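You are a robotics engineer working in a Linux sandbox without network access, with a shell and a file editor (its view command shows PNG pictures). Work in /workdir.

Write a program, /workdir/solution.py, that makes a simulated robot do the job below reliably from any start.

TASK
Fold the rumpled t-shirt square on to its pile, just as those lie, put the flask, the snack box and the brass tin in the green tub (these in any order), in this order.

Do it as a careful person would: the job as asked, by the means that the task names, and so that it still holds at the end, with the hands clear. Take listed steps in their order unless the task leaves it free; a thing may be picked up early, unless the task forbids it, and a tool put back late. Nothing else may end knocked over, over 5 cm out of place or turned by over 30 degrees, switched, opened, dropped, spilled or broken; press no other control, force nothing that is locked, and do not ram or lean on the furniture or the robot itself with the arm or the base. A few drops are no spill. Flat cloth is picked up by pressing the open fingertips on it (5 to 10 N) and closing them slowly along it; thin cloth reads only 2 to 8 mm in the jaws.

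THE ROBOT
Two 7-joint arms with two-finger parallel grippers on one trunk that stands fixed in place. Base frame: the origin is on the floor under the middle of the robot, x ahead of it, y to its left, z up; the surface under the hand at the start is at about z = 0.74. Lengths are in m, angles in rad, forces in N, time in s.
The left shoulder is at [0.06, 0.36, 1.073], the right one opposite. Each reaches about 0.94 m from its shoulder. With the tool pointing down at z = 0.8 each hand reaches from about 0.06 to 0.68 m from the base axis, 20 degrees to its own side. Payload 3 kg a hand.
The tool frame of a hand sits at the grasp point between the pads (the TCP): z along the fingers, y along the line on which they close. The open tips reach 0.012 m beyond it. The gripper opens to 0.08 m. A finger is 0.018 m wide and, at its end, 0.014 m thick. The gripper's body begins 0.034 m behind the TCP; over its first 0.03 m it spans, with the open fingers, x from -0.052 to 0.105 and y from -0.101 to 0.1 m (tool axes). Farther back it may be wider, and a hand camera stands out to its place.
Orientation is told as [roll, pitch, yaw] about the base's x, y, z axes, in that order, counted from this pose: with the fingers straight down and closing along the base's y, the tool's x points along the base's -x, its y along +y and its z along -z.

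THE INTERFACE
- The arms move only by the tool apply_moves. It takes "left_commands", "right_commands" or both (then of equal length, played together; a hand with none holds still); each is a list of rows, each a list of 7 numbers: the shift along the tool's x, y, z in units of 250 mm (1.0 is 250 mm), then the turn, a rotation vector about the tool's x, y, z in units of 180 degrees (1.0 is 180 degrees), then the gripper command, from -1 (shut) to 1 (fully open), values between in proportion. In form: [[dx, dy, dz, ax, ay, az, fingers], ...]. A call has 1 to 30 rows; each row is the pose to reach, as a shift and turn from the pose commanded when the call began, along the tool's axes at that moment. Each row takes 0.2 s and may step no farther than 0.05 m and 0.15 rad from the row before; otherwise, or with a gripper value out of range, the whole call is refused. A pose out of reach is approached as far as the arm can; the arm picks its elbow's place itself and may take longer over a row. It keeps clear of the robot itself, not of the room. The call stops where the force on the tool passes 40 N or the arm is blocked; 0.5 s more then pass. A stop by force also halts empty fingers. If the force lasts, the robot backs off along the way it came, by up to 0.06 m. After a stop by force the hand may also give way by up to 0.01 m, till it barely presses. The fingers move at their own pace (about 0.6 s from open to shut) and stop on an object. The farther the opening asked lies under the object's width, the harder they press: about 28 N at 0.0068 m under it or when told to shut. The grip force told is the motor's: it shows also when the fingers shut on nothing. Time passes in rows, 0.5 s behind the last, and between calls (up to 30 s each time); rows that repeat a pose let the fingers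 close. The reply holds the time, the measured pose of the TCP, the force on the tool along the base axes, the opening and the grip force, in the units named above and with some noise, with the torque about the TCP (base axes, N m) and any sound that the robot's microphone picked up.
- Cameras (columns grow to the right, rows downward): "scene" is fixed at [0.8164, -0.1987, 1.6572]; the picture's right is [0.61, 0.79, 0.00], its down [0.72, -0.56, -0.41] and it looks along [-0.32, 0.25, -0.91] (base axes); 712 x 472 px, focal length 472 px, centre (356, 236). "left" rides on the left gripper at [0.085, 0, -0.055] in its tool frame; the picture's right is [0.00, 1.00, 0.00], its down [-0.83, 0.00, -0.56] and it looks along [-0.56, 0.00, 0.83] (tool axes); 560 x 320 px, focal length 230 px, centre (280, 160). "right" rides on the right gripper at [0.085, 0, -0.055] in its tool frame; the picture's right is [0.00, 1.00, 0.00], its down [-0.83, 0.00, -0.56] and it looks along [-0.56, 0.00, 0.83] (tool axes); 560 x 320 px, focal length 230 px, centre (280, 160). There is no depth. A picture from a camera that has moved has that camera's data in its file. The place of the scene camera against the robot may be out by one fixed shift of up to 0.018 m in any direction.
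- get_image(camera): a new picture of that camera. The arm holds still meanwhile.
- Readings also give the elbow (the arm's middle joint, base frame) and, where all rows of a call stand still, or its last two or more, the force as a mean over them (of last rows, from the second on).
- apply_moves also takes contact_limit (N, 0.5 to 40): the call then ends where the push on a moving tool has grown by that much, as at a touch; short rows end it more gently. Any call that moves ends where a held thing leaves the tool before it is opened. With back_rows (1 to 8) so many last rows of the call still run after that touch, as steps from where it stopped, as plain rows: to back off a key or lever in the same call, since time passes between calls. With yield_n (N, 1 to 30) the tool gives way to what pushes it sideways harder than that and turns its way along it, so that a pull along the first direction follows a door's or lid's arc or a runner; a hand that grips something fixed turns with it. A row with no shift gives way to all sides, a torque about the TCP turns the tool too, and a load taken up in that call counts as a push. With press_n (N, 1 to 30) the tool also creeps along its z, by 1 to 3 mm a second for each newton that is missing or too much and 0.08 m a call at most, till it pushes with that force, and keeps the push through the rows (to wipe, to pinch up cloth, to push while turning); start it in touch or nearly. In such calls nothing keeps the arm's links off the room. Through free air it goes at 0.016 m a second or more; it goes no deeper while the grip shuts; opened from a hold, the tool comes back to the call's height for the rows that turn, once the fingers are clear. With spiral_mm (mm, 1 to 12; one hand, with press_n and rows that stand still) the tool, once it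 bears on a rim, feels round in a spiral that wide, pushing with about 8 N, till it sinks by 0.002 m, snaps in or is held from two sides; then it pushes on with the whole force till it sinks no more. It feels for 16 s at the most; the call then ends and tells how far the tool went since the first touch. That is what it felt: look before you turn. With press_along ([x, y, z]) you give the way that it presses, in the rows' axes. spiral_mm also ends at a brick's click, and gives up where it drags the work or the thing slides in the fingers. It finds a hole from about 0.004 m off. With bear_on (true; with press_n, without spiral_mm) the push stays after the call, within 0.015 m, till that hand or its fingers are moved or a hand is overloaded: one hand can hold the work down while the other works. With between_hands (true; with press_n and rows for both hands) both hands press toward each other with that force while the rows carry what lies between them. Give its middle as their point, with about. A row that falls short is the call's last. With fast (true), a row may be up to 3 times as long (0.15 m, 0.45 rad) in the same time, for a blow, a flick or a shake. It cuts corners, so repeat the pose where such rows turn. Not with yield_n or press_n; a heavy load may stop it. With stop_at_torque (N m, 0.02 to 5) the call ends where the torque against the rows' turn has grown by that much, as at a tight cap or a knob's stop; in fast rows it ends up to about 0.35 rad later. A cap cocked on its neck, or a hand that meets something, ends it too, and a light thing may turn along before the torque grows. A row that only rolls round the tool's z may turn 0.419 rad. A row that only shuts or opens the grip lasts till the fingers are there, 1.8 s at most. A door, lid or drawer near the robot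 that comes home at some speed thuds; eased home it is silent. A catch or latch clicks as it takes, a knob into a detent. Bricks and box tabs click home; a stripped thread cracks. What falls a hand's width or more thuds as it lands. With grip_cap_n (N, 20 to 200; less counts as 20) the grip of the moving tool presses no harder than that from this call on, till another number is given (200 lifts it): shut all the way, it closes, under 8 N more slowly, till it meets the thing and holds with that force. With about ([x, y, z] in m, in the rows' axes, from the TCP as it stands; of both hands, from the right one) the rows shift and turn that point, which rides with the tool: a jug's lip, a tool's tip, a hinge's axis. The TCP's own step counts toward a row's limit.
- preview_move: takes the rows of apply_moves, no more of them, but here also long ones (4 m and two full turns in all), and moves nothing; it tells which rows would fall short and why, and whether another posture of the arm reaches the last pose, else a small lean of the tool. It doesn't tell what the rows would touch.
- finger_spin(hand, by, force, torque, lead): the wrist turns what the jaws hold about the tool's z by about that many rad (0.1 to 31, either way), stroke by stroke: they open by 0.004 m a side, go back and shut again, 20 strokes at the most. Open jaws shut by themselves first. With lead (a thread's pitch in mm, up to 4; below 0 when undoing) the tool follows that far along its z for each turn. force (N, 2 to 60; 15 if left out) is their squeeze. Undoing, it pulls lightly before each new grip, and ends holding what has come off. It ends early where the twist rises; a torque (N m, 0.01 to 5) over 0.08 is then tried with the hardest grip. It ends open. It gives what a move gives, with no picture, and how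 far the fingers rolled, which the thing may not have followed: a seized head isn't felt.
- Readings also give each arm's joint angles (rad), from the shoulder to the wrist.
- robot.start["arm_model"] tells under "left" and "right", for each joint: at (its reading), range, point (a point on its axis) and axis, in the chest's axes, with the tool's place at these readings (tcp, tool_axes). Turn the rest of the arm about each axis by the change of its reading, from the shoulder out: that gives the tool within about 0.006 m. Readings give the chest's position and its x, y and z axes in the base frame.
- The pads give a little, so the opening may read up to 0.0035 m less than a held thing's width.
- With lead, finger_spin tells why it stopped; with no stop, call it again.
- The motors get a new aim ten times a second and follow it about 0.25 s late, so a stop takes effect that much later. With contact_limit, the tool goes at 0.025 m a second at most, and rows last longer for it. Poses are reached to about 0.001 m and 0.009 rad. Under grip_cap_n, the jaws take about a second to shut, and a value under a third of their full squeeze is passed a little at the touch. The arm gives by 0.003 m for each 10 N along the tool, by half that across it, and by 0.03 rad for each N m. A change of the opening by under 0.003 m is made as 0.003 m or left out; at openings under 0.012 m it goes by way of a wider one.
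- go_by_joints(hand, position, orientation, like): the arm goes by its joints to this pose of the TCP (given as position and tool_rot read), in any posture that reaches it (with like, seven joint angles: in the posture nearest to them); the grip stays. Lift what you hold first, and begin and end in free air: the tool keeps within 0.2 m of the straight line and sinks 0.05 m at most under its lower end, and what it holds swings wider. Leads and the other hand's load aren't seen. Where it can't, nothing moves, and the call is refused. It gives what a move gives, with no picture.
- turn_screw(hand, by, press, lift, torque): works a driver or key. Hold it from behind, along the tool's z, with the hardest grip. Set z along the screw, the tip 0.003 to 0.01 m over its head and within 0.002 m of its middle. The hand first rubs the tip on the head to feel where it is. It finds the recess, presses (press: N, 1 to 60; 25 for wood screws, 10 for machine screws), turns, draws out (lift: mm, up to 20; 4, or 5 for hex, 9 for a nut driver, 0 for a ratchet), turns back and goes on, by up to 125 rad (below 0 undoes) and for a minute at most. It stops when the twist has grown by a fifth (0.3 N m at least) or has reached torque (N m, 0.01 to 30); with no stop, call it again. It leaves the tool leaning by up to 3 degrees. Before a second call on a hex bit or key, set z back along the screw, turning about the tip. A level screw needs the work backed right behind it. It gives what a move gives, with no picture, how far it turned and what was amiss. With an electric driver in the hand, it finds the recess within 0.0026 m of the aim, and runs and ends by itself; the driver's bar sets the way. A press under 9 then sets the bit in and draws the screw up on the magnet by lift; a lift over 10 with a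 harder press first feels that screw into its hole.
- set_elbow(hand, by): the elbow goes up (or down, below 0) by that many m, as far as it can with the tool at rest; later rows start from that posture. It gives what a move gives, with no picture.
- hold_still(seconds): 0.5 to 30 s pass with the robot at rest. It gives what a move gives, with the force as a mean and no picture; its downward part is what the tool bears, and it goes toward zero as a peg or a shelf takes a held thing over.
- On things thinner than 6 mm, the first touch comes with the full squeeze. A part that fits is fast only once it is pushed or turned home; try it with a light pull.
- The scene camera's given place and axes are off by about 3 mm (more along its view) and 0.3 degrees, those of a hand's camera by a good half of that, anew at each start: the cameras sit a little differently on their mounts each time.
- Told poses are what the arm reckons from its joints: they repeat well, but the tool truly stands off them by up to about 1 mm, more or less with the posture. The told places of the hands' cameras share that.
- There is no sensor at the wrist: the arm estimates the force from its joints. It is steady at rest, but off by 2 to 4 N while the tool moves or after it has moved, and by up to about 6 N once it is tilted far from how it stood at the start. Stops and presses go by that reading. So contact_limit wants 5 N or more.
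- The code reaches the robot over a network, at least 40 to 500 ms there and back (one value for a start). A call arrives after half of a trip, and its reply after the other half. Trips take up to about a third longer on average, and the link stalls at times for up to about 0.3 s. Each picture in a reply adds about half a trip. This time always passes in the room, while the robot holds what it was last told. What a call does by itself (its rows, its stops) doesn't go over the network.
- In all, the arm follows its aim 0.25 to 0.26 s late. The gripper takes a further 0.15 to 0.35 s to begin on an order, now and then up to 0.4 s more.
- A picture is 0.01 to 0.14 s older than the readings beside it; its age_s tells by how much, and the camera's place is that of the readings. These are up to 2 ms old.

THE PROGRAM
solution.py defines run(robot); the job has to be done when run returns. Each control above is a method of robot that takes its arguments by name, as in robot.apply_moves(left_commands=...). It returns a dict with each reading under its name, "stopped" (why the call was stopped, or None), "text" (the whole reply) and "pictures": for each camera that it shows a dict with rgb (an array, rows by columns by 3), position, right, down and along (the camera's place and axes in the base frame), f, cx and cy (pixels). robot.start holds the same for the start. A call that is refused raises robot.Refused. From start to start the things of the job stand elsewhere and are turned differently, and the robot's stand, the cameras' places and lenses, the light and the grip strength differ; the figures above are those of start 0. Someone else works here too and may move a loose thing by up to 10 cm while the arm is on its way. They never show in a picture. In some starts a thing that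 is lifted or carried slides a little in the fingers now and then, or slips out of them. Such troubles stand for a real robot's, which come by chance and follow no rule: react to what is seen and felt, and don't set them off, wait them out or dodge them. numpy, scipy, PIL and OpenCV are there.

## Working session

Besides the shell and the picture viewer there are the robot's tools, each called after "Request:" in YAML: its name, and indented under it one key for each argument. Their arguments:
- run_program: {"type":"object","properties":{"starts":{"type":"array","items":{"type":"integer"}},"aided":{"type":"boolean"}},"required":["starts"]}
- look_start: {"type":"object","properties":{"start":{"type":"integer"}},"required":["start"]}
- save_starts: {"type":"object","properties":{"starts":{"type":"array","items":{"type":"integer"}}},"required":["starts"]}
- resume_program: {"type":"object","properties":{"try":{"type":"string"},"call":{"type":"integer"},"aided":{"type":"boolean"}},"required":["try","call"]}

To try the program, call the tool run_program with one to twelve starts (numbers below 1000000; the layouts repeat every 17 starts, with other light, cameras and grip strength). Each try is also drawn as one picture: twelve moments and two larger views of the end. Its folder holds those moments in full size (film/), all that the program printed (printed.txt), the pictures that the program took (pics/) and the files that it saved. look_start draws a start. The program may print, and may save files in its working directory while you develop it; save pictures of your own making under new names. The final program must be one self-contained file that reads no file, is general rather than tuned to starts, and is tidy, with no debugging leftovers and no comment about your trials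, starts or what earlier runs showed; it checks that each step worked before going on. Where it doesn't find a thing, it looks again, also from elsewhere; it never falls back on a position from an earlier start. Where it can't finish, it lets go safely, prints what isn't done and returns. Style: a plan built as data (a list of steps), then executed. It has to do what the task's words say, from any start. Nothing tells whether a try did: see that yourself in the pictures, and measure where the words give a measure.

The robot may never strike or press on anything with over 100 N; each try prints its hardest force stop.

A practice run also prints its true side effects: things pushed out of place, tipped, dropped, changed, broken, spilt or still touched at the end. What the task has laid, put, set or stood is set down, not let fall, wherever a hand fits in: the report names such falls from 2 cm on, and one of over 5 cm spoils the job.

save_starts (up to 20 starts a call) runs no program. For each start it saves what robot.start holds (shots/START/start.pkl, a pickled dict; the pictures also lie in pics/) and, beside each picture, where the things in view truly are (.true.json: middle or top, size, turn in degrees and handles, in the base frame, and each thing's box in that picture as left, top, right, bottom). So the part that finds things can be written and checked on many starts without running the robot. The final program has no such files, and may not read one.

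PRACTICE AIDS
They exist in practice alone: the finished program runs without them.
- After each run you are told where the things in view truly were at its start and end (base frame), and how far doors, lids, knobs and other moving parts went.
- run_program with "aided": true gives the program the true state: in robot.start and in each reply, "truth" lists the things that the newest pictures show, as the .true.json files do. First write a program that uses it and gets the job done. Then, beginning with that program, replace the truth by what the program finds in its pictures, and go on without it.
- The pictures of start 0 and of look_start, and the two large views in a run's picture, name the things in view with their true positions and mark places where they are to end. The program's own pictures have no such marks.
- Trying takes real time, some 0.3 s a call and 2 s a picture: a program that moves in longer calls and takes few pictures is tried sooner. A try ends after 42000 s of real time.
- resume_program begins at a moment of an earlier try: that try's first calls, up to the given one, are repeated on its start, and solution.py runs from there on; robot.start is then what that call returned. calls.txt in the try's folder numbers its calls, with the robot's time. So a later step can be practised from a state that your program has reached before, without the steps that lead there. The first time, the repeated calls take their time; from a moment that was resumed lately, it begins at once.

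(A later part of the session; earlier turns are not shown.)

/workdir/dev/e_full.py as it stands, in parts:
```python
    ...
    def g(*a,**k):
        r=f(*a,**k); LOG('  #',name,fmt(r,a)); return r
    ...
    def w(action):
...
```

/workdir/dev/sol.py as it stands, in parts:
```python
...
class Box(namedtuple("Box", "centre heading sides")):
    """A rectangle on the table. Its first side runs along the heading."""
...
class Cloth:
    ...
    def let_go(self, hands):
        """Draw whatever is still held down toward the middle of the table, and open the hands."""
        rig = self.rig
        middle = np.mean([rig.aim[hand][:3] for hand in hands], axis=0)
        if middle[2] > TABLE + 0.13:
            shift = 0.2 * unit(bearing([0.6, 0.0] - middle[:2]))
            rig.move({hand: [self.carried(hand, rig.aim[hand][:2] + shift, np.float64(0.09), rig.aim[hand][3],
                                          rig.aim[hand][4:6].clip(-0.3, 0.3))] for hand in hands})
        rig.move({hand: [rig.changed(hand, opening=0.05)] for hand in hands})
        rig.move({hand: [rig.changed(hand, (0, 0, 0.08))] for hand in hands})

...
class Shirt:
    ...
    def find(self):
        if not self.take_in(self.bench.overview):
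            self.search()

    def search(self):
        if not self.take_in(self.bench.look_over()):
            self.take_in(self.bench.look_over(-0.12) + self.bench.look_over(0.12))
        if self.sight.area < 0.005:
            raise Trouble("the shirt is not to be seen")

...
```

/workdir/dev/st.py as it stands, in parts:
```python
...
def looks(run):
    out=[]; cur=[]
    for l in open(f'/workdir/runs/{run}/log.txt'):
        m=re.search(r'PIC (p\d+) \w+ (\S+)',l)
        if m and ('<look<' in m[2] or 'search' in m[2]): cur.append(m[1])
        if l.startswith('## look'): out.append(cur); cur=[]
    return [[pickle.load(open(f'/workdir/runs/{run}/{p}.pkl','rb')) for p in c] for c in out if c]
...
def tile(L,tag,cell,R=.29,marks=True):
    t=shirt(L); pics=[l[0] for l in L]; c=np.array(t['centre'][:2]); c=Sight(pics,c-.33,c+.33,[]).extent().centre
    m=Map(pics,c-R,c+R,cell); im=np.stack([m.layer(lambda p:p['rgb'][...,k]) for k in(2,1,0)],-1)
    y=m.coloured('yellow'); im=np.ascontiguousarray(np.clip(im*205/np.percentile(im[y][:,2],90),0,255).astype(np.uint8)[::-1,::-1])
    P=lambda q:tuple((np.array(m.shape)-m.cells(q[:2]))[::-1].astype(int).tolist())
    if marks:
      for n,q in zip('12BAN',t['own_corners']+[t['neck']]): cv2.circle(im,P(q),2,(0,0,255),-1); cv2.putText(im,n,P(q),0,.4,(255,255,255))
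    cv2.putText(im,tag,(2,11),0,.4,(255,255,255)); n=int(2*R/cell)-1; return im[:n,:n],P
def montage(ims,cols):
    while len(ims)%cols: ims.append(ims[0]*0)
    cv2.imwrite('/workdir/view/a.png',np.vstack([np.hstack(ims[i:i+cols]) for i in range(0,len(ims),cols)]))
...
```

View /workdir/view/a.png

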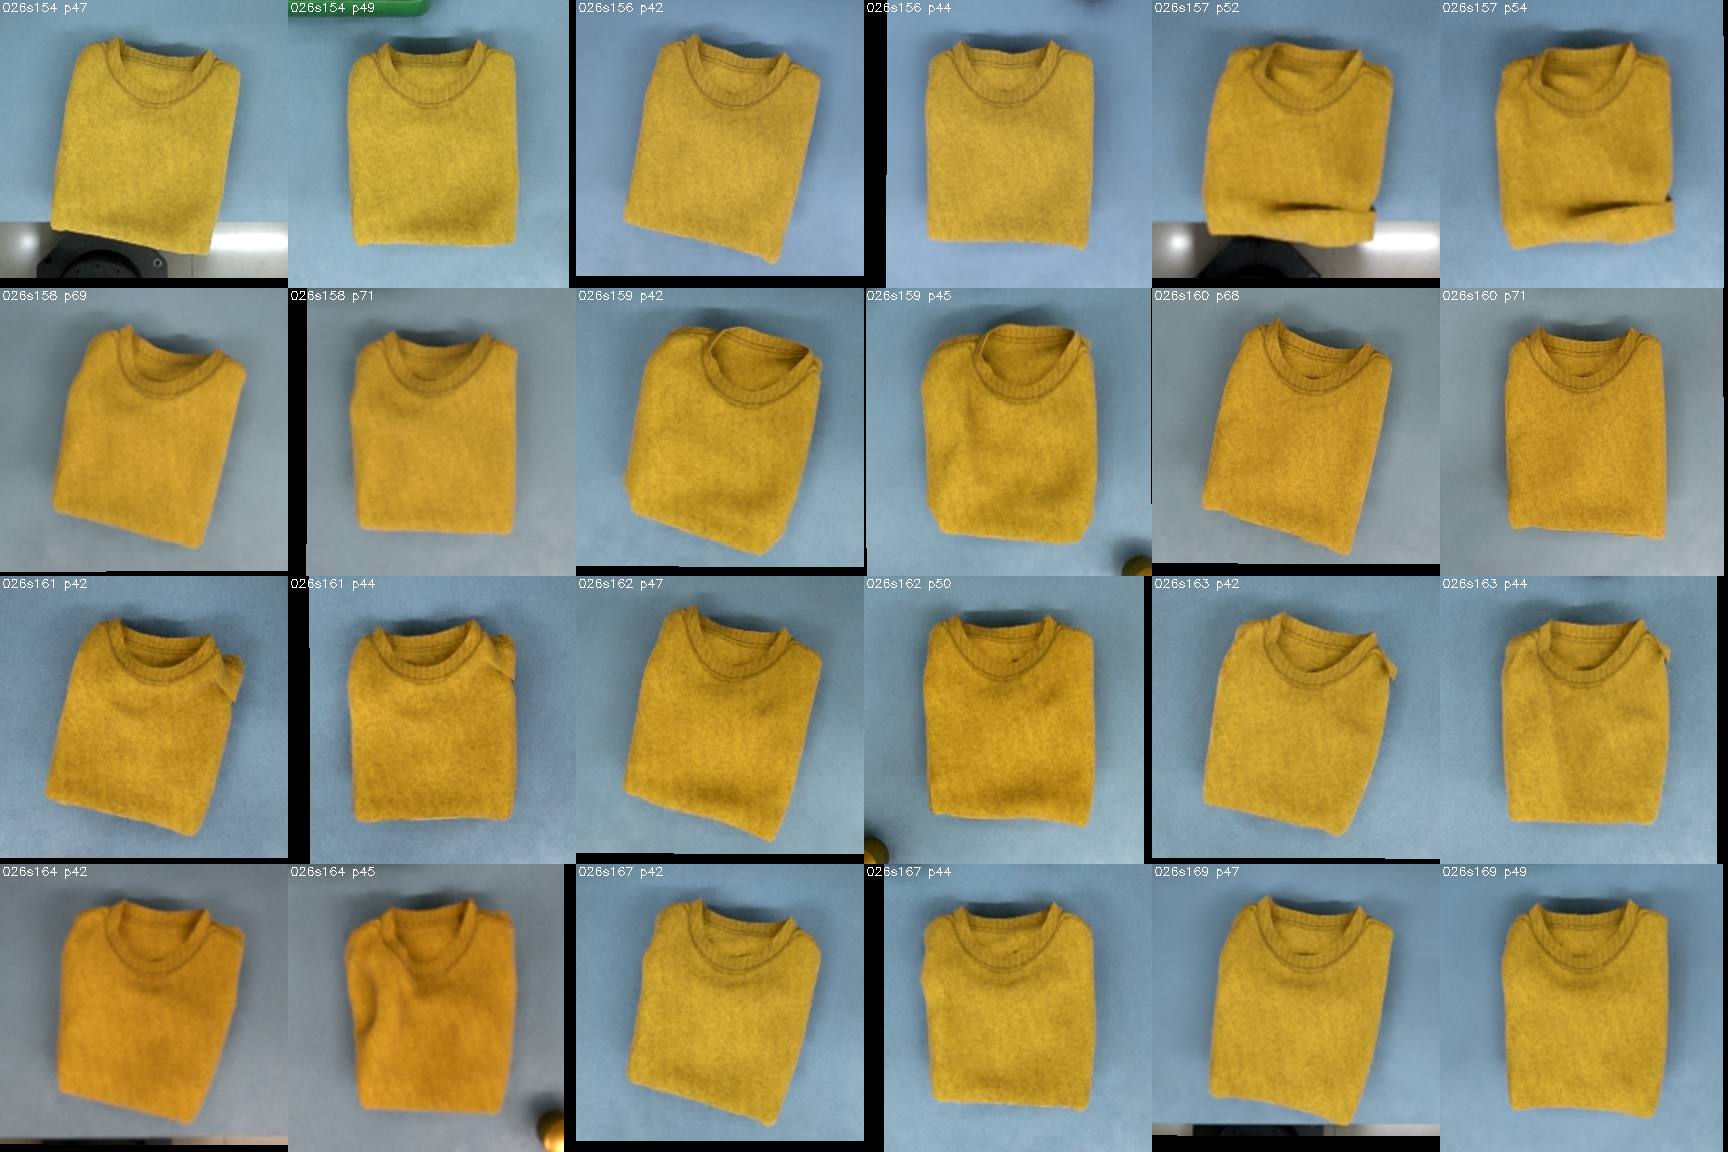

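```bash
cd /workdir; for s in 154 156 157 158 159 160 161 162 163 164 167 169; do echo "== $s"; sed -n '/STEP put_pile_back/,/STEP put_tub/p' runs/026_start$s/log.txt | awk '/choice/{c=$0} /slide_pile/{if(c!=""){print c; c=""}} /see \(.pile/{print}' | cut -c1-110 | tr '\n' ' ' | sed 's/np.float64//g; s/  */ /g'; echo; done; sed -n '/STEP put_pile_back/,/STEP put_tub/p' runs/026_start164/log.txt | grep -v "take_post\|go_home" | cut -c1-130 | head -50
```

```text
== 154
 choice 0.2 {'left': [-1.74, -0.04, -0.25]} # see ('pile', [0.554, -0.347], (0.46)) choice 0.2 {'right': [-1.11, 0.11, -0.22]} # see ('pile', [0.634, -0.6], (0.03)) 
== 156
 choice 0.2 {'left': [-1.8, -0.06, -0.24]} # see ('pile', [0.516, -0.343], (0.07)) choice 4.0 {'right': [1.64, 0.02, -0.25]} # see ('pile', [0.538, -0.597], (0.0)) 
== 157
 choice 0.2 {'left': [-1.69, -0.03, -0.25]} # see ('pile', [0.611, -0.337], (0.57)) choice 0.2 {'right': [-1.0, 0.13, -0.21]} # see ('pile', [0.684, -0.548], (0.05)) 
== 158
 choice 0.2 {'left': [-1.81, -0.06, -0.24]} # see ('pile', [0.502, -0.353], (-0.08)) choice 4.0 {'right': [1.49, -0.02, -0.25]} # see ('pile', [0.491, -0.55], (-0.02)) 
== 159
 choice 0.2 {'left': [-1.81, -0.06, -0.24]} # see ('pile', [0.526, -0.348], (0.05)) choice 4.0 {'right': [1.62, 0.01, -0.25]} # see ('pile', [0.536, -0.654], (0.03)) choice 0.0 {'right': [-1.54, 0.01, -0.25]} # see ('pile', [0.539, -0.694], (0.01)) 
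== 160
 choice 0.2 {'left': [-1.8, -0.06, -0.24]} # see ('pile', [0.49, -0.35], (-0.17)) choice 4.0 {'right': [1.4, -0.04, -0.25]} # see ('pile', [0.444, -0.656], (-0.17)) choice 1.0 {'right': [-1.75, -0.02, -0.12]} # see ('pile', [0.44, -0.698], (-0.0)) 
== 161
 choice 0.2 {'left': [-1.81, -0.06, -0.24]} # see ('pile', [0.486, -0.342], (-0.21)) choice 4.0 {'right': [1.36, -0.05, -0.24]} # see ('pile', [0.441, -0.596], (0.03)) 
== 162
 choice 0.2 {'left': [-1.8, -0.06, -0.24]} # see ('pile', [0.503, -0.354], (-0.05)) choice 4.0 {'right': [1.52, -0.01, -0.25]} # see ('pile', [0.493, -0.664], (-0.05)) choice 1.0 {'right': [-1.62, -0.01, -0.12]} # see ('pile', [0.491, -0.748], (0.01)) 
== 163
 choice 0.2 {'left': [-1.81, -0.06, -0.24]} # see ('pile', [0.53, -0.346], (0.06)) choice 3.5 {'right': [-1.51, 0.0, -0.02]} # see ('pile', [0.535, -0.655], (-0.02)) 
== 164
 choice 0.2 {'left': [-1.78, -0.05, -0.24]} # see ('pile', [0.547, -0.348], (0.16)) choice 2.1 {'right': [-1.41, 0.0, -0.02]} # see ('pile', [0.578, -0.665], (0.16)) choice 0.0 {'right': [-1.41, 0.04, -0.25]} # see ('pile', [0.582, -0.707], (0.06)) 
== 167
 choice 0.2 {'left': [-1.8, -0.06, -0.24]} # see ('pile', [0.523, -0.341], (0.08)) choice 4.0 {'right': [1.65, 0.02, -0.25]} # see ('pile', [0.539, -0.597], (0.03)) 
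== 169
 choice 0.2 {'left': [-1.74, -0.04, -0.25]} # see ('pile', [0.534, -0.336], (0.27)) choice 1.8 {'right': [-1.3, 0.03, -0.12]} # see ('pile', [0.59, -0.549], (0.0)) 
## STEP put_pile_back
  choice 0.2 {'left': [-1.78, -0.05, -0.24]}
256 t=663.1/7086 swing_out<begin 9 |r 0.395 -0.646 1.030 F-0 -1 -0.7 w79.7 g0
258 t=671.3/7102 enter<begin 13 |l 0.540 -0.015 0.834 F0 1 0.0 w79.7 g0
259 t=675.0/7122 slide_pile<put_pile_back 2 |l 0.541 -0.015 0.759 F0 -1 -0.3 w79.7 g0
260 t=677.2/7200 slide_pile<put_pile_back 7 |l 0.523 -0.060 0.760 F-2 -0 0.5 w79.7 g0
261 t=681.6/7381 slide_pile<put_pile_back 18 |l 0.514 -0.255 0.760 F-0 0 0.8 w79.7 g0
262 t=683.0/7428 slide_pile<put_pile_back 3 |l 0.509 -0.230 0.834 F-1 -2 0.4 w79.7 g0
  choice 0.2 {'right': [3.14, 0.43, -0.0]}
264 t=689.9/7441 swing_out<begin 9 |r 0.500 -0.340 1.030 F1 -3 -0.4 w79.7 g0
266 t=692.4/7447 enter<begin 4 |r 0.479 -0.361 1.075 F-0 -2 -1.3 w79.7 g0
267 PIC p043 right look_down<see<g
  # see ('pile', [0.547, -0.348], np.float64(0.16))
  choice 2.1 {'right': [-1.41, 0.0, -0.02]}
270 t=704.3/7475 enter<begin 8 |r 0.526 -0.220 0.832 F-0 -2 -0.5 w79.7 g0
271 t=708.0/7520 slide_pile<put_pile_back 2 |r 0.526 -0.220 0.758 F-1 -2 1.0 w79.7 g0
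272 t=710.2/7583 slide_pile<put_pile_back 7 |r 0.536 -0.265 0.758 F1 -1 -1.0 w79.7 g0
273 t=716.6/7781 slide_pile<put_pile_back 28 |r 0.574 -0.560 0.758 F-2 -1 0.3 w79.7 g1
274 t=717.9/7818 slide_pile<put_pile_back 3 |r 0.571 -0.535 0.832 F-1 -2 -0.9 w79.7 g0
  choice 0.0 {'right': [-1.57, -0.0, 0.43]}
277 t=725.4/7841 enter<begin 10 |r 0.587 -0.719 1.074 F1 -2 -0.8 w79.7 g0
278 PIC p044 right look_down<see<g
  # see ('pile', [0.578, -0.665], np.float64(0.16))
  choice 0.0 {'right': [-1.41, 0.04, -0.25]}
281 t=732.6/7861 enter<begin 9 |r 0.557 -0.534 0.834 F-0 -2 -0.6 w79.7 g0
282 t=736.3/7869 slide_pile<put_pile_back 2 |r 0.557 -0.535 0.760 F-1 -1 -0.3 w79.7 g0
283 t=738.4/7894 slide_pile<put_pile_back 6 |r 0.566 -0.573 0.760 F-2 -1 -0.9 w79.7 g0
284 t=740.0/7928 slide_pile<put_pile_back 4 |r 0.580 -0.599 0.760 F-1 -1 0.3 w79.7 g0
285 t=741.4/7942 slide_pile<put_pile_back 3 |r 0.580 -0.574 0.834 F-1 -2 1.0 w79.7 g0
  choice 0.0 {'right': [-1.57, -0.0, 0.43]}
288 t=749.1/7961 enter<begin 11 |r 0.582 -0.761 1.074 F-0 -3 -0.7 w79.7 g0
289 PIC p045 right look_down<see<g
  # see ('pile', [0.582, -0.707], np.float64(0.06))
## T {'name': 'yellow t-shirt', 'centre': [0.578, -0.707, 0.797], 'corners': [[0.682, -0.796, 0.789], [0.659, -0.62, 0.811], [0.47
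## STEP put_tub_back
```

```bash
cd /workdir; grep -E "choice|see|!!|STEP|TROUBLE|carry<bring" runs/026_start160/log.txt | sed -n '/STEP flask/,$p' | cut -c1-150; echo; grep -E "see|!!|STEP|carry<bring" runs/026_start160/log.txt | sed -n '/STEP clear_room/,/STEP spread/p' | cut -c1-150 | head -60
```

```text
## STEP flask
  choice 1.2 {'right': [1.57, 0.12, -0.51]}
486 PIC p086 right look_down<see<g
  choice 5.2 {'right': [0.0, -0.17, -0.2]}
490 PIC p087 right look_down<see<g
491 t=1300.2/8622 look_down<see 2 |r 0.636 -0.687 1.190 F0 2 0.7 w80.1 g0
492 PIC p088 right look_down<see<g
493 t=1302.3/8626 look_down<see 2 |r 0.668 -0.649 1.212 F-0 2 -0.9 w80.1 g0
494 PIC p089 right look_down<see<g
  # see ('flask', [0.786, -0.823], np.float64(4.66))
  choice 0.0 {'right': [0.0, -0.43, 0.0]}
498 PIC p090 right look_down<see<g
  # see ('tub', [0.436, 0.0], np.float64(1.36))
## TROUBLE no safe way to carry the flask
## STEP go_home

## STEP clear_room
33 PIC p011 right look_down<see<g
  # see ('flask', [0.399, 0.18], np.float64(0.0))
37 PIC p012 right aim_again<carry<bring
39 t=79.3/247 carry<bring 4 |r 0.399 0.180 0.848 F-0 2 0.5 w80.1 g0
40 t=81.8/256 carry<bring 1 |r 0.399 0.180 0.849 F-0 2 0.7 w49.4 g31
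41 t=88.7/286 carry<bring 30 |r 0.557 -0.275 0.873 F-1 2 -1.7 w49.4 g31
42 t=94.7/308 carry<bring 27 |r 0.711 -0.719 0.873 F0 2 0.3 w39.8 g30 !! ['stopped in row 26 (right hand): the held thing left the tool; the commanded
43 t=96.2/315 carry<bring 1 |r 0.712 -0.719 0.873 F1 2 0.8 w39.5 g31 !! ['stopped in row 1 (right hand): the force on the tool changed by as much as w
44 t=97.8/321 carry<bring 1 |r 0.712 -0.719 0.873 F0 2 0.7 w63.7 g0
45 t=99.4/325 carry<bring 3 |r 0.712 -0.719 0.995 F2 3 -0.6 w63.7 g0
49 PIC p013 right look_down<see<g
53 PIC p014 right look_down<see<g
54 t=121.5/390 look_down<see 2 |r 0.644 -0.649 1.174 F-1 0 1.6 w79.6 g0
55 PIC p015 right look_down<see<g
56 t=123.6/395 look_down<see 2 |r 0.678 -0.612 1.194 F-0 1 0.0 w79.6 g0
57 PIC p016 right look_down<see<g
61 PIC p017 right look_down<see<g
65 PIC p018 right look_down<see<g
66 t=147.2/462 look_down<see 2 |r 0.622 -0.698 1.180 F0 3 0.7 w79.6 g0
67 PIC p019 right look_down<see<g
68 t=149.3/470 look_down<see 2 |r 0.659 -0.656 1.201 F0 2 1.1 w79.6 g0
69 PIC p020 right look_down<see<g
  # see ('flask', [0.722, -0.803], np.float64(4.87))
73 t=168.3/526 carry<bring 4 |r 0.722 -0.803 0.768 F1 3 1.5 w79.6 g0
74 t=170.6/535 carry<bring 1 |r 0.722 -0.803 0.768 F2 2 1.3 w47.6 g31
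75 t=172.4/543 carry<bring 18 |r 0.723 -0.803 0.872 F-1 1 -0.1 w0.0 g24 !! ['stopped in row 5 (right hand): the held thing left the tool; the commande
76 t=174.1/548 carry<bring 1 |r 0.723 -0.803 0.872 F-1 1 0.6 w64.2 g0
77 t=175.9/552 carry<bring 3 |r 0.667 -0.694 0.872 F-1 3 0.9 w64.2 g0
81 PIC p021 right look_down<see<g
85 PIC p022 right look_down<see<g
86 t=198.4/616 look_down<see 2 |r 0.623 -0.697 1.181 F-0 2 -0.6 w80.1 g0
87 PIC p023 right look_down<see<g
88 t=200.4/623 look_down<see 2 |r 0.660 -0.656 1.202 F-1 2 -0.6 w80.1 g0
89 PIC p024 right look_down<see<g
93 PIC p025 right look_down<see<g
  # see ('flask', [0.787, -0.82], np.float64(4.71))
97 PIC p026 right look_down<see<g
  # see ('snack box', [0.314, -0.227], np.float64(0.0))
101 PIC p027 right aim_again<carry<bring
103 t=243.6/738 carry<bring 4 |r 0.312 -0.227 0.766 F-1 2 1.0 w80.1 g0
104 t=246.2/745 carry<bring 1 |r 0.312 -0.227 0.766 F-1 2 0.9 w53.0 g18
105 t=247.9/750 carry<bring 30 |r 0.312 -0.227 0.855 F-1 1 0.8 w30.2 g0 !! ['stopped in row 4 (right hand): the held thing left the tool; the commande
106 t=251.9/761 carry<bring 3 |r 0.312 -0.227 0.791 F-0 2 2.4 w0.0 g3 !! ['stopped in row 3 (right hand): the force on the tool changed by as much as 
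107 t=253.6/767 carry<bring 1 |r 0.312 -0.228 0.790 F-1 3 1.3 w66.8 g0
108 t=255.1/771 carry<bring 3 |r 0.312 -0.177 0.884 F0 1 0.0 w66.8 g0
112 PIC p028 right look_down<see<g
  # see ('snack box', [0.313, -0.226], np.float64(0.01))
116 PIC p029 right aim_again<carry<bring
118 t=275.0/825 carry<bring 4 |r 0.313 -0.226 0.766 F0 2 0.7 w79.8 g0
119 t=278.8/835 carry<bring 1 |r 0.313 -0.226 0.766 F1 2 1.1 w0.0 g24
120 t=281.2/840 carry<bring 4 |r 0.363 -0.226 0.858 F0 1 0.8 w79.6 g0
124 PIC p030 right look_down<see<g
128 PIC p031 right look_down<see<g
129 t=299.2/891 look_down<see 3 |r 0.368 -0.225 1.154 F-1 2 1.3 w79.6 g0
130 PIC p032 right look_down<see<g
131 t=301.6/899 look_down<see 4 |r 0.507 -0.225 1.155 F-2 2 1.4 w79.6 g0
132 PIC p033 right look_down<see<g
136 PIC p034 right look_down<see<g
  # see ('snack box', [0.385, -0.207], np.float64(0.0))
```

```bash
cd /workdir; cat dev/st.py; for s in 157 159 161 163 154; do echo == $s; grep -E "PIC|# fit|# collar|# double|choice|STEP fold" runs/026_start$s/log.txt | grep -B8 -A14 "# double" | grep -v "choice 0" | cut -c1-130; done
```

```text
"""st.py cols cell RUN[:idx] ... : ortho views of every Shirt.look, with true corners (1,2 hem; A,B sleeves; N neck)"""
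import sys,re,pickle; sys.path.insert(0,'/workdir/dev')
from sol import *
def looks(run):
    out=[]; cur=[]
    for l in open(f'/workdir/runs/{run}/log.txt'):
        m=re.search(r'PIC (p\d+) \w+ (\S+)',l)
        if m and ('<look<' in m[2] or 'search' in m[2]): cur.append(m[1])
        if l.startswith('## look'): out.append(cur); cur=[]
    return [[pickle.load(open(f'/workdir/runs/{run}/{p}.pkl','rb')) for p in c] for c in out if c]
def shirt(L): return [t for t in L[-1][1] if t['name']=='yellow t-shirt'][0]
def tile(L,tag,cell,R=.29,marks=True):
    t=shirt(L); pics=[l[0] for l in L]; c=np.array(t['centre'][:2]); c=Sight(pics,c-.33,c+.33,[]).extent().centre
    m=Map(pics,c-R,c+R,cell); im=np.stack([m.layer(lambda p:p['rgb'][...,k]) for k in(2,1,0)],-1)
    y=m.coloured('yellow'); im=np.ascontiguousarray(np.clip(im*205/np.percentile(im[y][:,2],90),0,255).astype(np.uint8)[::-1,::-1])
    P=lambda q:tuple((np.array(m.shape)-m.cells(q[:2]))[::-1].astype(int).tolist())
    if marks:
      for n,q in zip('12BAN',t['own_corners']+[t['neck']]): cv2.circle(im,P(q),2,(0,0,255),-1); cv2.putText(im,n,P(q),0,.4,(255,255,255))
    cv2.putText(im,tag,(2,11),0,.4,(255,255,255)); n=int(2*R/cell)-1; return im[:n,:n],P
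def montage(ims,cols):
    while len(ims)%cols: ims.append(ims[0]*0)
    cv2.imwrite('/workdir/view/a.png',np.vstack([np.hstack(ims[i:i+cols]) for i in range(0,len(ims),cols)]))
def sets(args):
    for a in args:
        d,_,sel=a.partition(':'); LL=looks(d)
        for i in ([int(c,36) for c in sel] or range(1,len(LL))): yield f"{d.replace('_start','s')}#{i}",LL[i]
if __name__=='__main__':
    montage([tile(L,tag,float(sys.argv[2]))[0] for tag,L in sets(sys.argv[3:])],int(sys.argv[1]))
== 157
234 PIC p040 left look_down<look<_l
236 PIC p041 left look_down<look<_l
  # fit ('FLAT', [0.487, -0.015], np.float64(-0.02), np.float64(0.972), 'area 0.146')
240 PIC p042 left look_down<face_up<spread_and_double
  # collar 0.064 [0.484, -0.021]
  choice 8.6 {'left': [-1.59, -0.0, -0.0], 'right': [1.55, 0.0, 0.0]}
  # double True
256 PIC p043 left look_down<look<_l
261 PIC p044 right look_down<look<_l
263 PIC p045 right look_down<look<_l
  # fit ('DBL', [0.588, 0.024], np.float64(1.56), np.float64(0.921), 'area 0.059')
267 PIC p046 right look_down<face_up<spread_and_double
  # collar 0.051 [0.576, 0.027]
271 PIC p047 right look_down<see<g
282 PIC p048 right look_down<see<g
== 159
160 PIC p028 left look_down<look<_l
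162 PIC p029 left look_down<look<_l
  # fit ('FLAT', [0.396, -0.018], np.float64(-0.01), np.float64(0.983), 'area 0.135')
166 PIC p030 left look_down<face_up<spread_and_double
  # collar 0.067 [0.398, -0.017]
  choice 1.2 {'left': [-1.58, -0.0, -0.0], 'right': [1.56, 0.0, 0.0]}
  # double True
183 PIC p031 left look_down<look<_l
188 PIC p032 right look_down<look<_l
190 PIC p033 right look_down<look<_l
  # fit ('DBL', [0.525, 0.018], np.float64(1.59), np.float64(0.928), 'area 0.072')
194 PIC p034 right look_down<face_up<spread_and_double
  # collar 0.040 [0.534, 0.025]
198 PIC p035 right look_down<see<g
209 PIC p036 right look_down<see<g
== 161
160 PIC p028 right look_down<look<_l
162 PIC p029 right look_down<look<_l
  # fit ('FLAT', [0.401, -0.043], np.float64(0.04), np.float64(0.983), 'area 0.137')
166 PIC p030 left look_down<face_up<spread_and_double
  # collar 0.065 [0.407, -0.039]
  choice 1.2 {'left': [-1.53, 0.0, -0.0], 'right': [1.61, -0.0, 0.0]}
  # double True
182 PIC p031 left look_down<look<_l
187 PIC p032 right look_down<look<_l
189 PIC p033 right look_down<look<_l
  # fit ('DBL', [0.541, 0.015], np.float64(1.57), np.float64(0.956), 'area 0.076')
193 PIC p034 right look_down<face_up<spread_and_double
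  # collar 0.061 [0.536, 0.012]
197 PIC p035 right look_down<see<g
208 PIC p036 right look_down<see<g
== 163
159 PIC p028 left look_down<look<_l
161 PIC p029 left look_down<look<_l
  # fit ('FLAT', [0.405, -0.026], np.float64(0.01), np.float64(0.97), 'area 0.142')
165 PIC p030 left look_down<face_up<spread_and_double
  # collar 0.065 [0.405, -0.032]
  choice 1.2 {'left': [-1.56, 0.0, -0.0], 'right': [1.58, -0.0, 0.0]}
  # double True
181 PIC p031 left look_down<look<_l
186 PIC p032 right look_down<look<_l
188 PIC p033 right look_down<look<_l
  # fit ('DBL', [0.52, 0.012], np.float64(1.56), np.float64(0.957), 'area 0.073')
192 PIC p034 right look_down<face_up<spread_and_double
  # collar 0.066 [0.524, 0.01]
196 PIC p035 right look_down<see<g
207 PIC p036 right look_down<see<g
== 154
186 PIC p033 left look_down<look<_l
188 PIC p034 left look_down<look<_l
  # fit ('FLAT', [0.435, -0.019], np.float64(0.0), np.float64(0.981), 'area 0.140')
192 PIC p035 left look_down<face_up<spread_and_double
  # collar 0.069 [0.435, -0.026]
  choice 1.5 {'left': [-1.57, 0.0, -0.0], 'right': [1.57, 0.0, 0.0]}
  # double True
209 PIC p036 left look_down<look<_l
214 PIC p037 right look_down<look<_l
216 PIC p038 right look_down<look<_l
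  # fit ('DBL', [0.548, 0.021], np.float64(1.57), np.float64(0.958), 'area 0.068')
220 PIC p039 right look_down<face_up<spread_and_double
  # collar 0.060 [0.554, 0.02]
224 PIC p040 right look_down<see<g
235 PIC p041 right look_down<see<g
```

```bash
cd /workdir; cat > dev/v_last.py <<'E'
"""the flat look and the doubled look of each run"""
from st import *
import sys
ims=[]
for run in sys.argv[1:]:
    LL=looks(run)
    ims.append(tile(LL[-3],run[-3:]+' flat',.0016,marks=False)[0]); ims.append(tile(LL[-1],run[-3:]+' doubled',.0016,marks=False)[0])
montage(ims,4)
E
python3 dev/v_last.py 026_start157 026_start159 026_start161 026_start163 026_start154 026_start162
```

```text
(no output)
```

View /workdir/view/a.png

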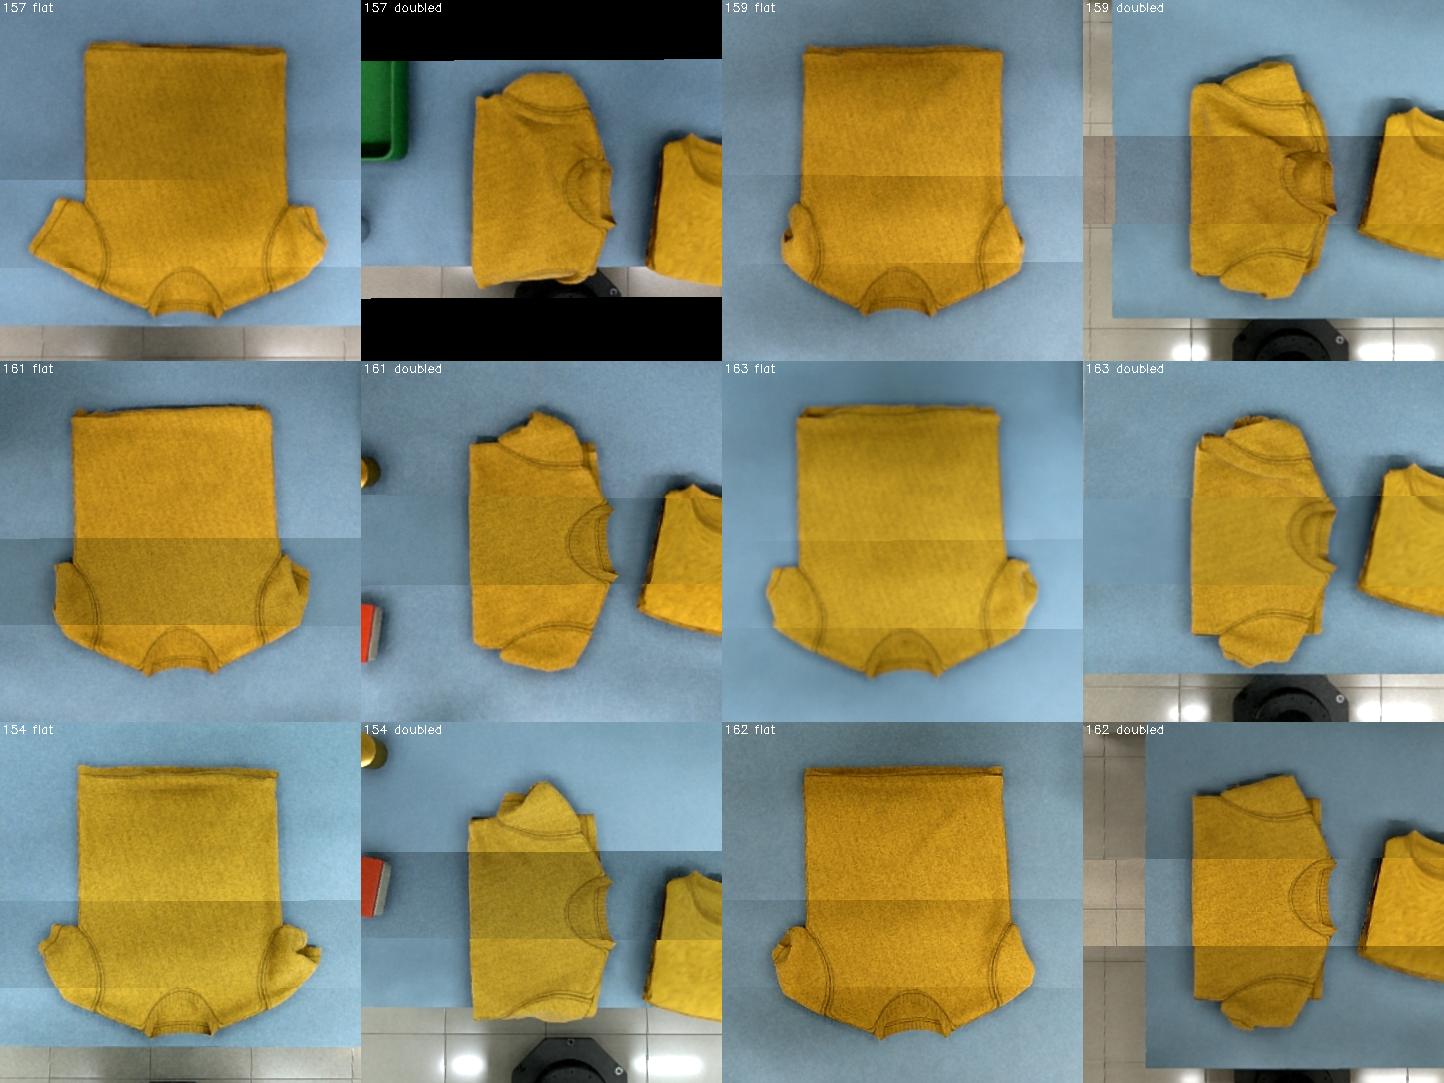

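```bash
cd /workdir; for s in 157 154 159; do echo == $s; sed -n '/STEP fold_onto/,/STEP check_fold/p' runs/026_start$s/log.txt | grep -E "# fit|# collar|choice [1-9]|pinch<|lift<|lay<|enter<begin [0-9]+ \|l.*\|r" | cut -c1-150; done; for s in 154 156 157 158 159 160 161 162 163 164 167 169; do grep "^## T" runs/026_start$s/log.txt | tail -1 | python3 -c "
import sys,re,numpy as np
l=sys.stdin.read(); t=eval(l[5:l.index('Box(')]); c=np.array(t['corners']); print($s,[k for k in t] if $s==154 else '',c.round(3).tolist())"; done
```

```text
== 157
  # fit ('DBL', [0.589, 0.02], np.float64(1.57), np.float64(0.927), 'area 0.060')
  # collar 0.052 [0.577, 0.023]
  choice 3.8 {'left': [-1.57, -0.0, -0.0], 'right': [1.57, 0.0, 0.15]}
306 t=833.8/7730 enter<begin 14 |l 0.659 0.205 0.826 F0 -1 0.8 w55.9 g0 |r 0.657 0.066 0.828 F-0 -1 0.4 w55.9 g0
307 t=835.6/7753 pinch<g 5 |l 0.659 0.206 0.758 F1 -0 1.3 w55.9 g0 |r 0.657 0.067 0.760 F-1 0 4.4 w55.9 g0
308 t=836.7/7778 pinch<g 1 |l 0.659 0.205 0.756 F1 -1 3.7 w55.9 g0 |r 0.658 0.067 0.760 F-2 0 5.6 w55.9 g0
309 t=837.7/7807 pinch<g 1 |l 0.659 0.205 0.756 F0 -1 6.2 w55.9 g0 |r 0.657 0.066 0.759 F-1 1 6.9 w55.9 g0
310 t=840.9/7907 pinch<g 1 |l 0.660 0.205 0.756 F1 -2 7.2 w4.4 g41 |r 0.658 0.067 0.760 F-0 1 7.1 w5.9 g26
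311 t=847.3/8085 pinch<g 1 |l 0.660 0.206 0.757 F1 -2 1.7 w64.4 g0
312 t=848.3/8132 pinch<g 1 |l 0.660 0.205 0.755 F-2 -1 14.0 w64.0 g0
313 t=854.1/8313 pinch<g 1 |l 0.661 0.205 0.755 F2 -1 13.1 w7.0 g6
314 t=860.0/8432 lift<handle 23 |l 0.471 -0.017 1.146 F1 -0 -1.0 w4.1 g41 |r 0.616 -0.034 1.146 F-2 -2 -0.9 w5.6 g25
315 t=869.8/8611 lay<g 30 |l 0.457 -0.127 0.867 F1 1 -0.6 w3.7 g41 |r 0.603 -0.145 0.866 F-1 -1 1.8 w5.6 g25
316 t=872.0/8657 lay<g 3 |l 0.465 -0.065 0.823 F1 -0 0.1 w3.7 g41 |r 0.610 -0.082 0.823 F-2 -1 1.1 w5.6 g25
317 t=874.2/8697 lay<g 1 |l 0.465 -0.065 0.823 F1 -0 0.0 w20.0 g0 |r 0.610 -0.081 0.823 F-2 -1 1.7 w19.6 g0
318 t=876.5/8723 lay<g 6 |l 0.470 -0.024 0.884 F1 -1 0.6 w20.0 g0 |r 0.615 -0.042 0.883 F-1 -1 1.0 w19.6 g0
319 t=880.2/8729 lay<g 7 |l 0.485 0.130 1.005 F2 -1 -0.3 w20.0 g0 |r 0.529 -0.271 1.006 F-1 0 0.7 w19.6 g0
== 154
  # fit ('DBL', [0.552, 0.021], np.float64(1.59), np.float64(0.96), 'area 0.068')
  # collar 0.062 [0.555, 0.021]
  choice 2.0 {'left': [-1.55, 0.0, -0.15], 'right': [1.59, -0.0, 0.15]}
267 t=715.5/6577 enter<begin 14 |l 0.631 0.219 0.828 F-0 -0 0.1 w55.6 g0 |r 0.635 0.069 0.829 F1 -1 0.8 w56.0 g0
268 t=718.2/6646 pinch<g 5 |l 0.631 0.219 0.758 F-0 -3 1.8 w55.6 g0 |r 0.635 0.069 0.758 F-0 -1 3.8 w56.0 g0
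269 t=719.4/6696 pinch<g 1 |l 0.631 0.219 0.757 F-1 -3 3.8 w55.6 g0 |r 0.635 0.069 0.758 F-1 -1 6.3 w56.0 g0
270 t=720.5/6737 pinch<g 1 |l 0.631 0.218 0.757 F-2 -2 5.4 w55.6 g0 |r 0.635 0.069 0.758 F0 -1 7.1 w56.0 g0
271 t=726.5/7059 pinch<g 1 |l 0.631 0.218 0.757 F0 -1 4.7 w8.0 g6 |r 0.635 0.070 0.758 F0 0 6.0 w5.6 g40
272 t=732.6/7334 lift<handle 22 |l 0.421 -0.016 1.146 F0 -1 -0.5 w4.8 g40 |r 0.574 -0.041 1.147 F1 -1 0.6 w5.2 g39
273 t=741.5/7675 lay<g 30 |l 0.404 -0.124 0.866 F1 -3 -0.4 w4.8 g40 |r 0.555 -0.150 0.866 F-0 -1 -1.6 w5.2 g40
274 t=743.1/7754 lay<g 3 |l 0.413 -0.062 0.823 F0 -4 0.2 w4.8 g40 |r 0.566 -0.087 0.823 F-0 0 -0.3 w5.2 g39
275 t=744.6/7815 lay<g 1 |l 0.414 -0.062 0.823 F-0 -4 1.0 w20.0 g0 |r 0.566 -0.088 0.823 F1 -1 0.9 w20.0 g0
276 t=746.8/7868 lay<g 6 |l 0.421 -0.022 0.882 F0 -3 -2.3 w20.0 g0 |r 0.573 -0.049 0.883 F-1 -1 -0.9 w20.0 g0
277 t=750.0/7875 lay<g 7 |l 0.456 0.129 1.006 F-2 -2 -1.6 w20.0 g0 |r 0.514 -0.285 1.006 F1 -1 0.4 w20.0 g0
== 159
  # fit ('DBL', [0.523, 0.019], np.float64(1.57), np.float64(0.931), 'area 0.072')
  # collar 0.040 [0.535, 0.008]
  choice 1.9 {'left': [-1.57, 0.0, -0.15], 'right': [1.57, 0.0, 0.15]}
241 t=657.0/5753 enter<begin 14 |l 0.615 0.211 0.829 F0 -1 2.0 w55.7 g0 |r 0.615 0.065 0.829 F-2 1 -0.4 w56.0 g0
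242 t=659.0/5779 pinch<g 5 |l 0.615 0.211 0.758 F-1 0 1.2 w55.7 g0 |r 0.615 0.064 0.759 F-2 2 2.1 w56.0 g0
243 t=660.2/5817 pinch<g 1 |l 0.615 0.212 0.756 F-2 0 1.4 w55.7 g0 |r 0.616 0.064 0.758 F-2 2 3.3 w56.0 g0
244 t=661.4/5848 pinch<g 1 |l 0.615 0.212 0.755 F-2 0 6.5 w55.7 g0 |r 0.616 0.064 0.758 F-4 1 4.9 w56.0 g0
245 t=664.4/5944 pinch<g 1 |l 0.616 0.211 0.755 F-2 -1 6.3 w4.2 g24 |r 0.616 0.064 0.758 F-2 3 5.0 w8.0 g19
246 t=666.5/6038 pinch<g 1 |l 0.616 0.211 0.756 F-1 -0 2.8 w63.7 g0
247 t=667.6/6080 pinch<g 1 |l 0.616 0.211 0.755 F-2 0 14.5 w63.7 g0
248 t=670.6/6198 pinch<g 1 |l 0.616 0.211 0.755 F-3 0 14.9 w4.2 g24
249 t=673.3/6358 pinch<g 1 |l 0.617 0.211 0.755 F0 -1 3.5 w71.7 g0
250 t=674.5/6447 pinch<g 1 |l 0.617 0.211 0.755 F-4 -0 24.1 w72.3 g0
251 t=675.8/6525 pinch<g 1 |l 0.617 0.211 0.755 F-2 -2 20.2 w72.0 g0
252 t=679.7/6757 pinch<g 1 |l 0.617 0.212 0.755 F-6 2 22.0 w4.5 g24
253 t=685.5/7064 lift<handle 23 |l 0.458 -0.010 1.146 F-2 -2 1.5 w4.2 g24 |r 0.606 -0.046 1.147 F-1 1 -0.6 w7.4 g17
254 t=692.6/7395 lay<g 30 |l 0.431 -0.118 0.866 F-3 -1 1.3 w4.2 g24 |r 0.580 -0.153 0.866 F-4 1 -2.3 w7.4 g17
255 t=694.2/7476 lay<g 3 |l 0.445 -0.057 0.823 F-3 1 1.9 w4.2 g24 |r 0.594 -0.092 0.823 F-2 2 -1.5 w7.4 g17
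256 t=700.1/7643 lay<g 1 |l 0.446 -0.056 0.823 F-3 2 2.0 w20.2 g0 |r 0.594 -0.092 0.823 F-2 2 -1.7 w19.5 g0
257 t=702.3/7700 lay<g 6 |l 0.456 -0.016 0.883 F-3 0 2.3 w20.2 g0 |r 0.604 -0.053 0.883 F-2 3 -0.3 w19.5 g0
258 t=704.7/7709 lay<g 7 |l 0.475 0.138 1.006 F-2 -1 0.2 w20.2 g0 |r 0.520 -0.283 1.006 F-2 2 -0.7 w19.5 g0
154 ['name', 'centre', 'corners', 'top_z', 'own_corners', 'lies_open', 'neck'] [[0.734, -0.689, 0.794], [0.726, -0.515, 0.794], [0.528, -0.523, 0.803], [0.531, -0.689, 0.801]]
156  [[0.639, -0.69, 0.792], [0.636, -0.508, 0.79], [0.437, -0.516, 0.798], [0.429, -0.679, 0.806]]
157  [[0.788, -0.631, 0.79], [0.786, -0.471, 0.787], [0.573, -0.472, 0.8], [0.595, -0.643, 0.81]]
158  [[0.589, -0.632, 0.803], [0.588, -0.47, 0.784], [0.395, -0.466, 0.803], [0.389, -0.634, 0.794]]
159  [[0.656, -0.771, 0.785], [0.643, -0.624, 0.792], [0.436, -0.622, 0.806], [0.431, -0.769, 0.818]]
161  [[0.539, -0.683, 0.792], [0.537, -0.521, 0.793], [0.333, -0.519, 0.809], [0.335, -0.68, 0.807]]
162  [[0.587, -0.841, 0.792], [0.594, -0.665, 0.792], [0.391, -0.665, 0.801], [0.38, -0.828, 0.816]]
163  [[0.626, -0.733, 0.798], [0.628, -0.574, 0.791], [0.428, -0.571, 0.8], [0.434, -0.729, 0.81]]
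164  [[0.682, -0.796, 0.789], [0.659, -0.62, 0.811], [0.474, -0.633, 0.799], [0.475, -0.777, 0.819]]
167  [[0.634, -0.689, 0.788], [0.636, -0.51, 0.794], [0.441, -0.515, 0.799], [0.436, -0.683, 0.804]]
169  [[0.691, -0.636, 0.8], [0.693, -0.47, 0.786], [0.484, -0.469, 0.799], [0.475, -0.621, 0.813]]Traceback (most recent call last):
  File "<string>", line 3, in <module>
    l=sys.stdin.read(); t=eval(l[5:l.index('Box(')]); c=np.array(t['corners']); print(160,[k for k in t] if 160==154 else '',c.round(3).tolist())
                                   ~~~~~~~^^^^^^^^
ValueError: substring not found
```

```bash
cd /workdir; for d in runs/021* runs/022* runs/023* runs/024* runs/026*; do python3 - $d <<'E'
import sys,re
L=open(sys.argv[1]+'/log.txt').read()
if 'STEP fold_onto' not in L and '02' in sys.argv[1] and int(sys.argv[1][5:8])>23: sys.exit()
L=L[L.find('STEP fold_onto'):] if 'STEP fold_onto' in L else L
L=L.split('STEP check_fold')[0]
out=[]
for l in L.split('\n'):
    if re.search(r' (pinch|lift)<',l):
        m=re.findall(r'\|([lr]) \S+ \S+ (\S+) F\S+ \S+ (\S+) w(\S+) g(\d+)',l)
        if any(float(x[3])<20 for x in m): out.append(('LIFT ' if 'lift<' in l else '')+' '.join(f'{x[0]}:w{x[3]}/g{x[4]}/F{x[2]}' for x in m))
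if out: print(sys.argv[1][5:],' | '.join(out[:8]))
E
done
```

```text
021_start124 l:w4.5/g8/F6.9 r:w4.0/g7/F8.3 | LIFT l:w4.3/g8/F0.5 r:w3.5/g6/F0.6 | l:w2.6/g9/F6.3 r:w3.7/g10/F5.6 | LIFT l:w2.4/g8/F0.0 r:w3.5/g10/F-0.2
023_start124 l:w4.2/g11/F6.6 r:w3.8/g7/F8.7 | LIFT l:w4.0/g10/F0.0 r:w3.5/g7/F0.9 | l:w5.4/g32/F6.4 r:w7.0/g16/F5.5 | LIFT l:w5.1/g32/F-1.3 r:w6.7/g16/F0.0
024_start136 l:w4.8/g5/F1.8 r:w6.4/g17/F2.5 | l:w6.8/g4/F6.6 | LIFT l:w3.6/g22/F-1.6 r:w6.0/g16/F-0.7
024_start137 r:w0.0/g18/F-0.4 | r:w0.0/g20/F10.0 | r:w0.0/g18/F17.2 | r:w3.4/g5/F3.7 | LIFT r:w2.1/g25/F-1.9 | l:w3.9/g7/F8.9 r:w3.6/g7/F7.2 | LIFT l:w3.6/g7/F0.4 r:w3.6/g6/F0.3
024_start138 l:w6.7/g22/F5.2 r:w8.4/g40/F6.1 | LIFT l:w6.1/g19/F0.0 r:w7.8/g37/F-0.6
024_start140 r:w0.0/g29/F0.8 | r:w0.0/g26/F9.3 | r:w0.0/g29/F16.1 | r:w3.4/g15/F7.3 | LIFT r:w3.4/g15/F-1.2
024_start142 r:w0.0/g20/F1.0 | r:w0.0/g18/F9.8 | r:w0.0/g0/F4.6 | r:w4.6/g6/F5.6 | LIFT r:w4.0/g5/F-0.3 | LIFT r:w4.0/g6/F-0.4 | l:w2.7/g7/F4.8 r:w6.1/g11/F8.5 | LIFT l:w2.5/g6/F-1.2 r:w4.9/g24/F-1.6
024_start144 l:w5.0/g24/F8.2 r:w5.9/g30/F8.9 | LIFT l:w4.9/g24/F0.5 r:w5.6/g29/F0.6 | r:w3.4/g36/F7.7 | LIFT r:w3.4/g36/F1.1 | r:w3.2/g7/F7.8 | LIFT r:w2.9/g6/F0.9 | LIFT r:w2.9/g5/F0.0
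024_start148 l:w4.4/g18/F3.8 r:w8.9/g4/F4.0 | l:w6.7/g5/F9.1 | LIFT l:w5.9/g3/F0.4 r:w8.5/g3/F-0.1
024_start149 l:w5.9/g22/F6.1 r:w7.8/g8/F4.7 | LIFT l:w5.9/g20/F-1.2 r:w7.4/g7/F-2.5
024_start151 l:w5.3/g40/F2.3 r:w6.1/g33/F7.1 | LIFT l:w4.9/g39/F-1.9 r:w5.9/g32/F-1.9
024_start152 r:w0.0/g26/F-0.8 | r:w0.0/g27/F9.8 | r:w0.0/g27/F13.1 | r:w2.7/g36/F7.5 | LIFT r:w2.5/g35/F0.0 | r:w2.5/g7/F6.0 | LIFT r:w2.5/g7/F-1.0 | LIFT r:w2.5/g6/F-0.3
026_start154 l:w8.0/g6/F4.7 r:w5.6/g40/F6.0 | LIFT l:w4.8/g40/F-0.5 r:w5.2/g39/F0.6
026_start156 l:w7.0/g25/F4.3 r:w8.5/g6/F5.7 | LIFT l:w6.5/g25/F-1.0 r:w8.0/g5/F-1.0
026_start157 l:w4.4/g41/F7.2 r:w5.9/g26/F7.1 | l:w7.0/g6/F13.1 | LIFT l:w4.1/g41/F-1.0 r:w5.6/g25/F-0.9
026_start158 l:w5.8/g24/F3.9 r:w7.1/g21/F4.1 | LIFT l:w5.4/g24/F-1.3 r:w7.1/g21/F-1.0
026_start159 l:w4.2/g24/F6.3 r:w8.0/g19/F5.0 | l:w4.2/g24/F14.9 | l:w4.5/g24/F22.0 | LIFT l:w4.2/g24/F1.5 r:w7.4/g17/F-0.6
026_start160 l:w8.1/g10/F5.0 r:w8.1/g4/F7.0 | LIFT l:w7.3/g8/F-0.1 r:w5.2/g30/F-0.4
026_start161 l:w5.5/g37/F5.0 r:w6.2/g27/F5.8 | LIFT l:w5.0/g36/F0.5 r:w5.9/g26/F-3.6
026_start162 l:w7.0/g20/F6.7 r:w7.0/g20/F6.6 | LIFT l:w6.5/g19/F-0.6 r:w6.8/g20/F-1.5
026_start163 l:w5.7/g17/F9.2 r:w8.8/g20/F8.1 | LIFT l:w5.3/g16/F-0.1 r:w8.4/g18/F-0.4
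026_start164 l:w6.0/g5/F5.6 r:w8.2/g18/F9.0 | LIFT l:w5.5/g4/F0.5 r:w7.4/g17/F-0.3
026_start167 l:w5.0/g30/F7.6 r:w7.2/g26/F6.9 | LIFT l:w5.0/g30/F-0.3 r:w6.8/g26/F-1.6
026_start169 l:w5.4/g31/F5.3 r:w6.3/g24/F5.4 | LIFT l:w5.3/g31/F0.6 r:w6.1/g24/F0.0
```

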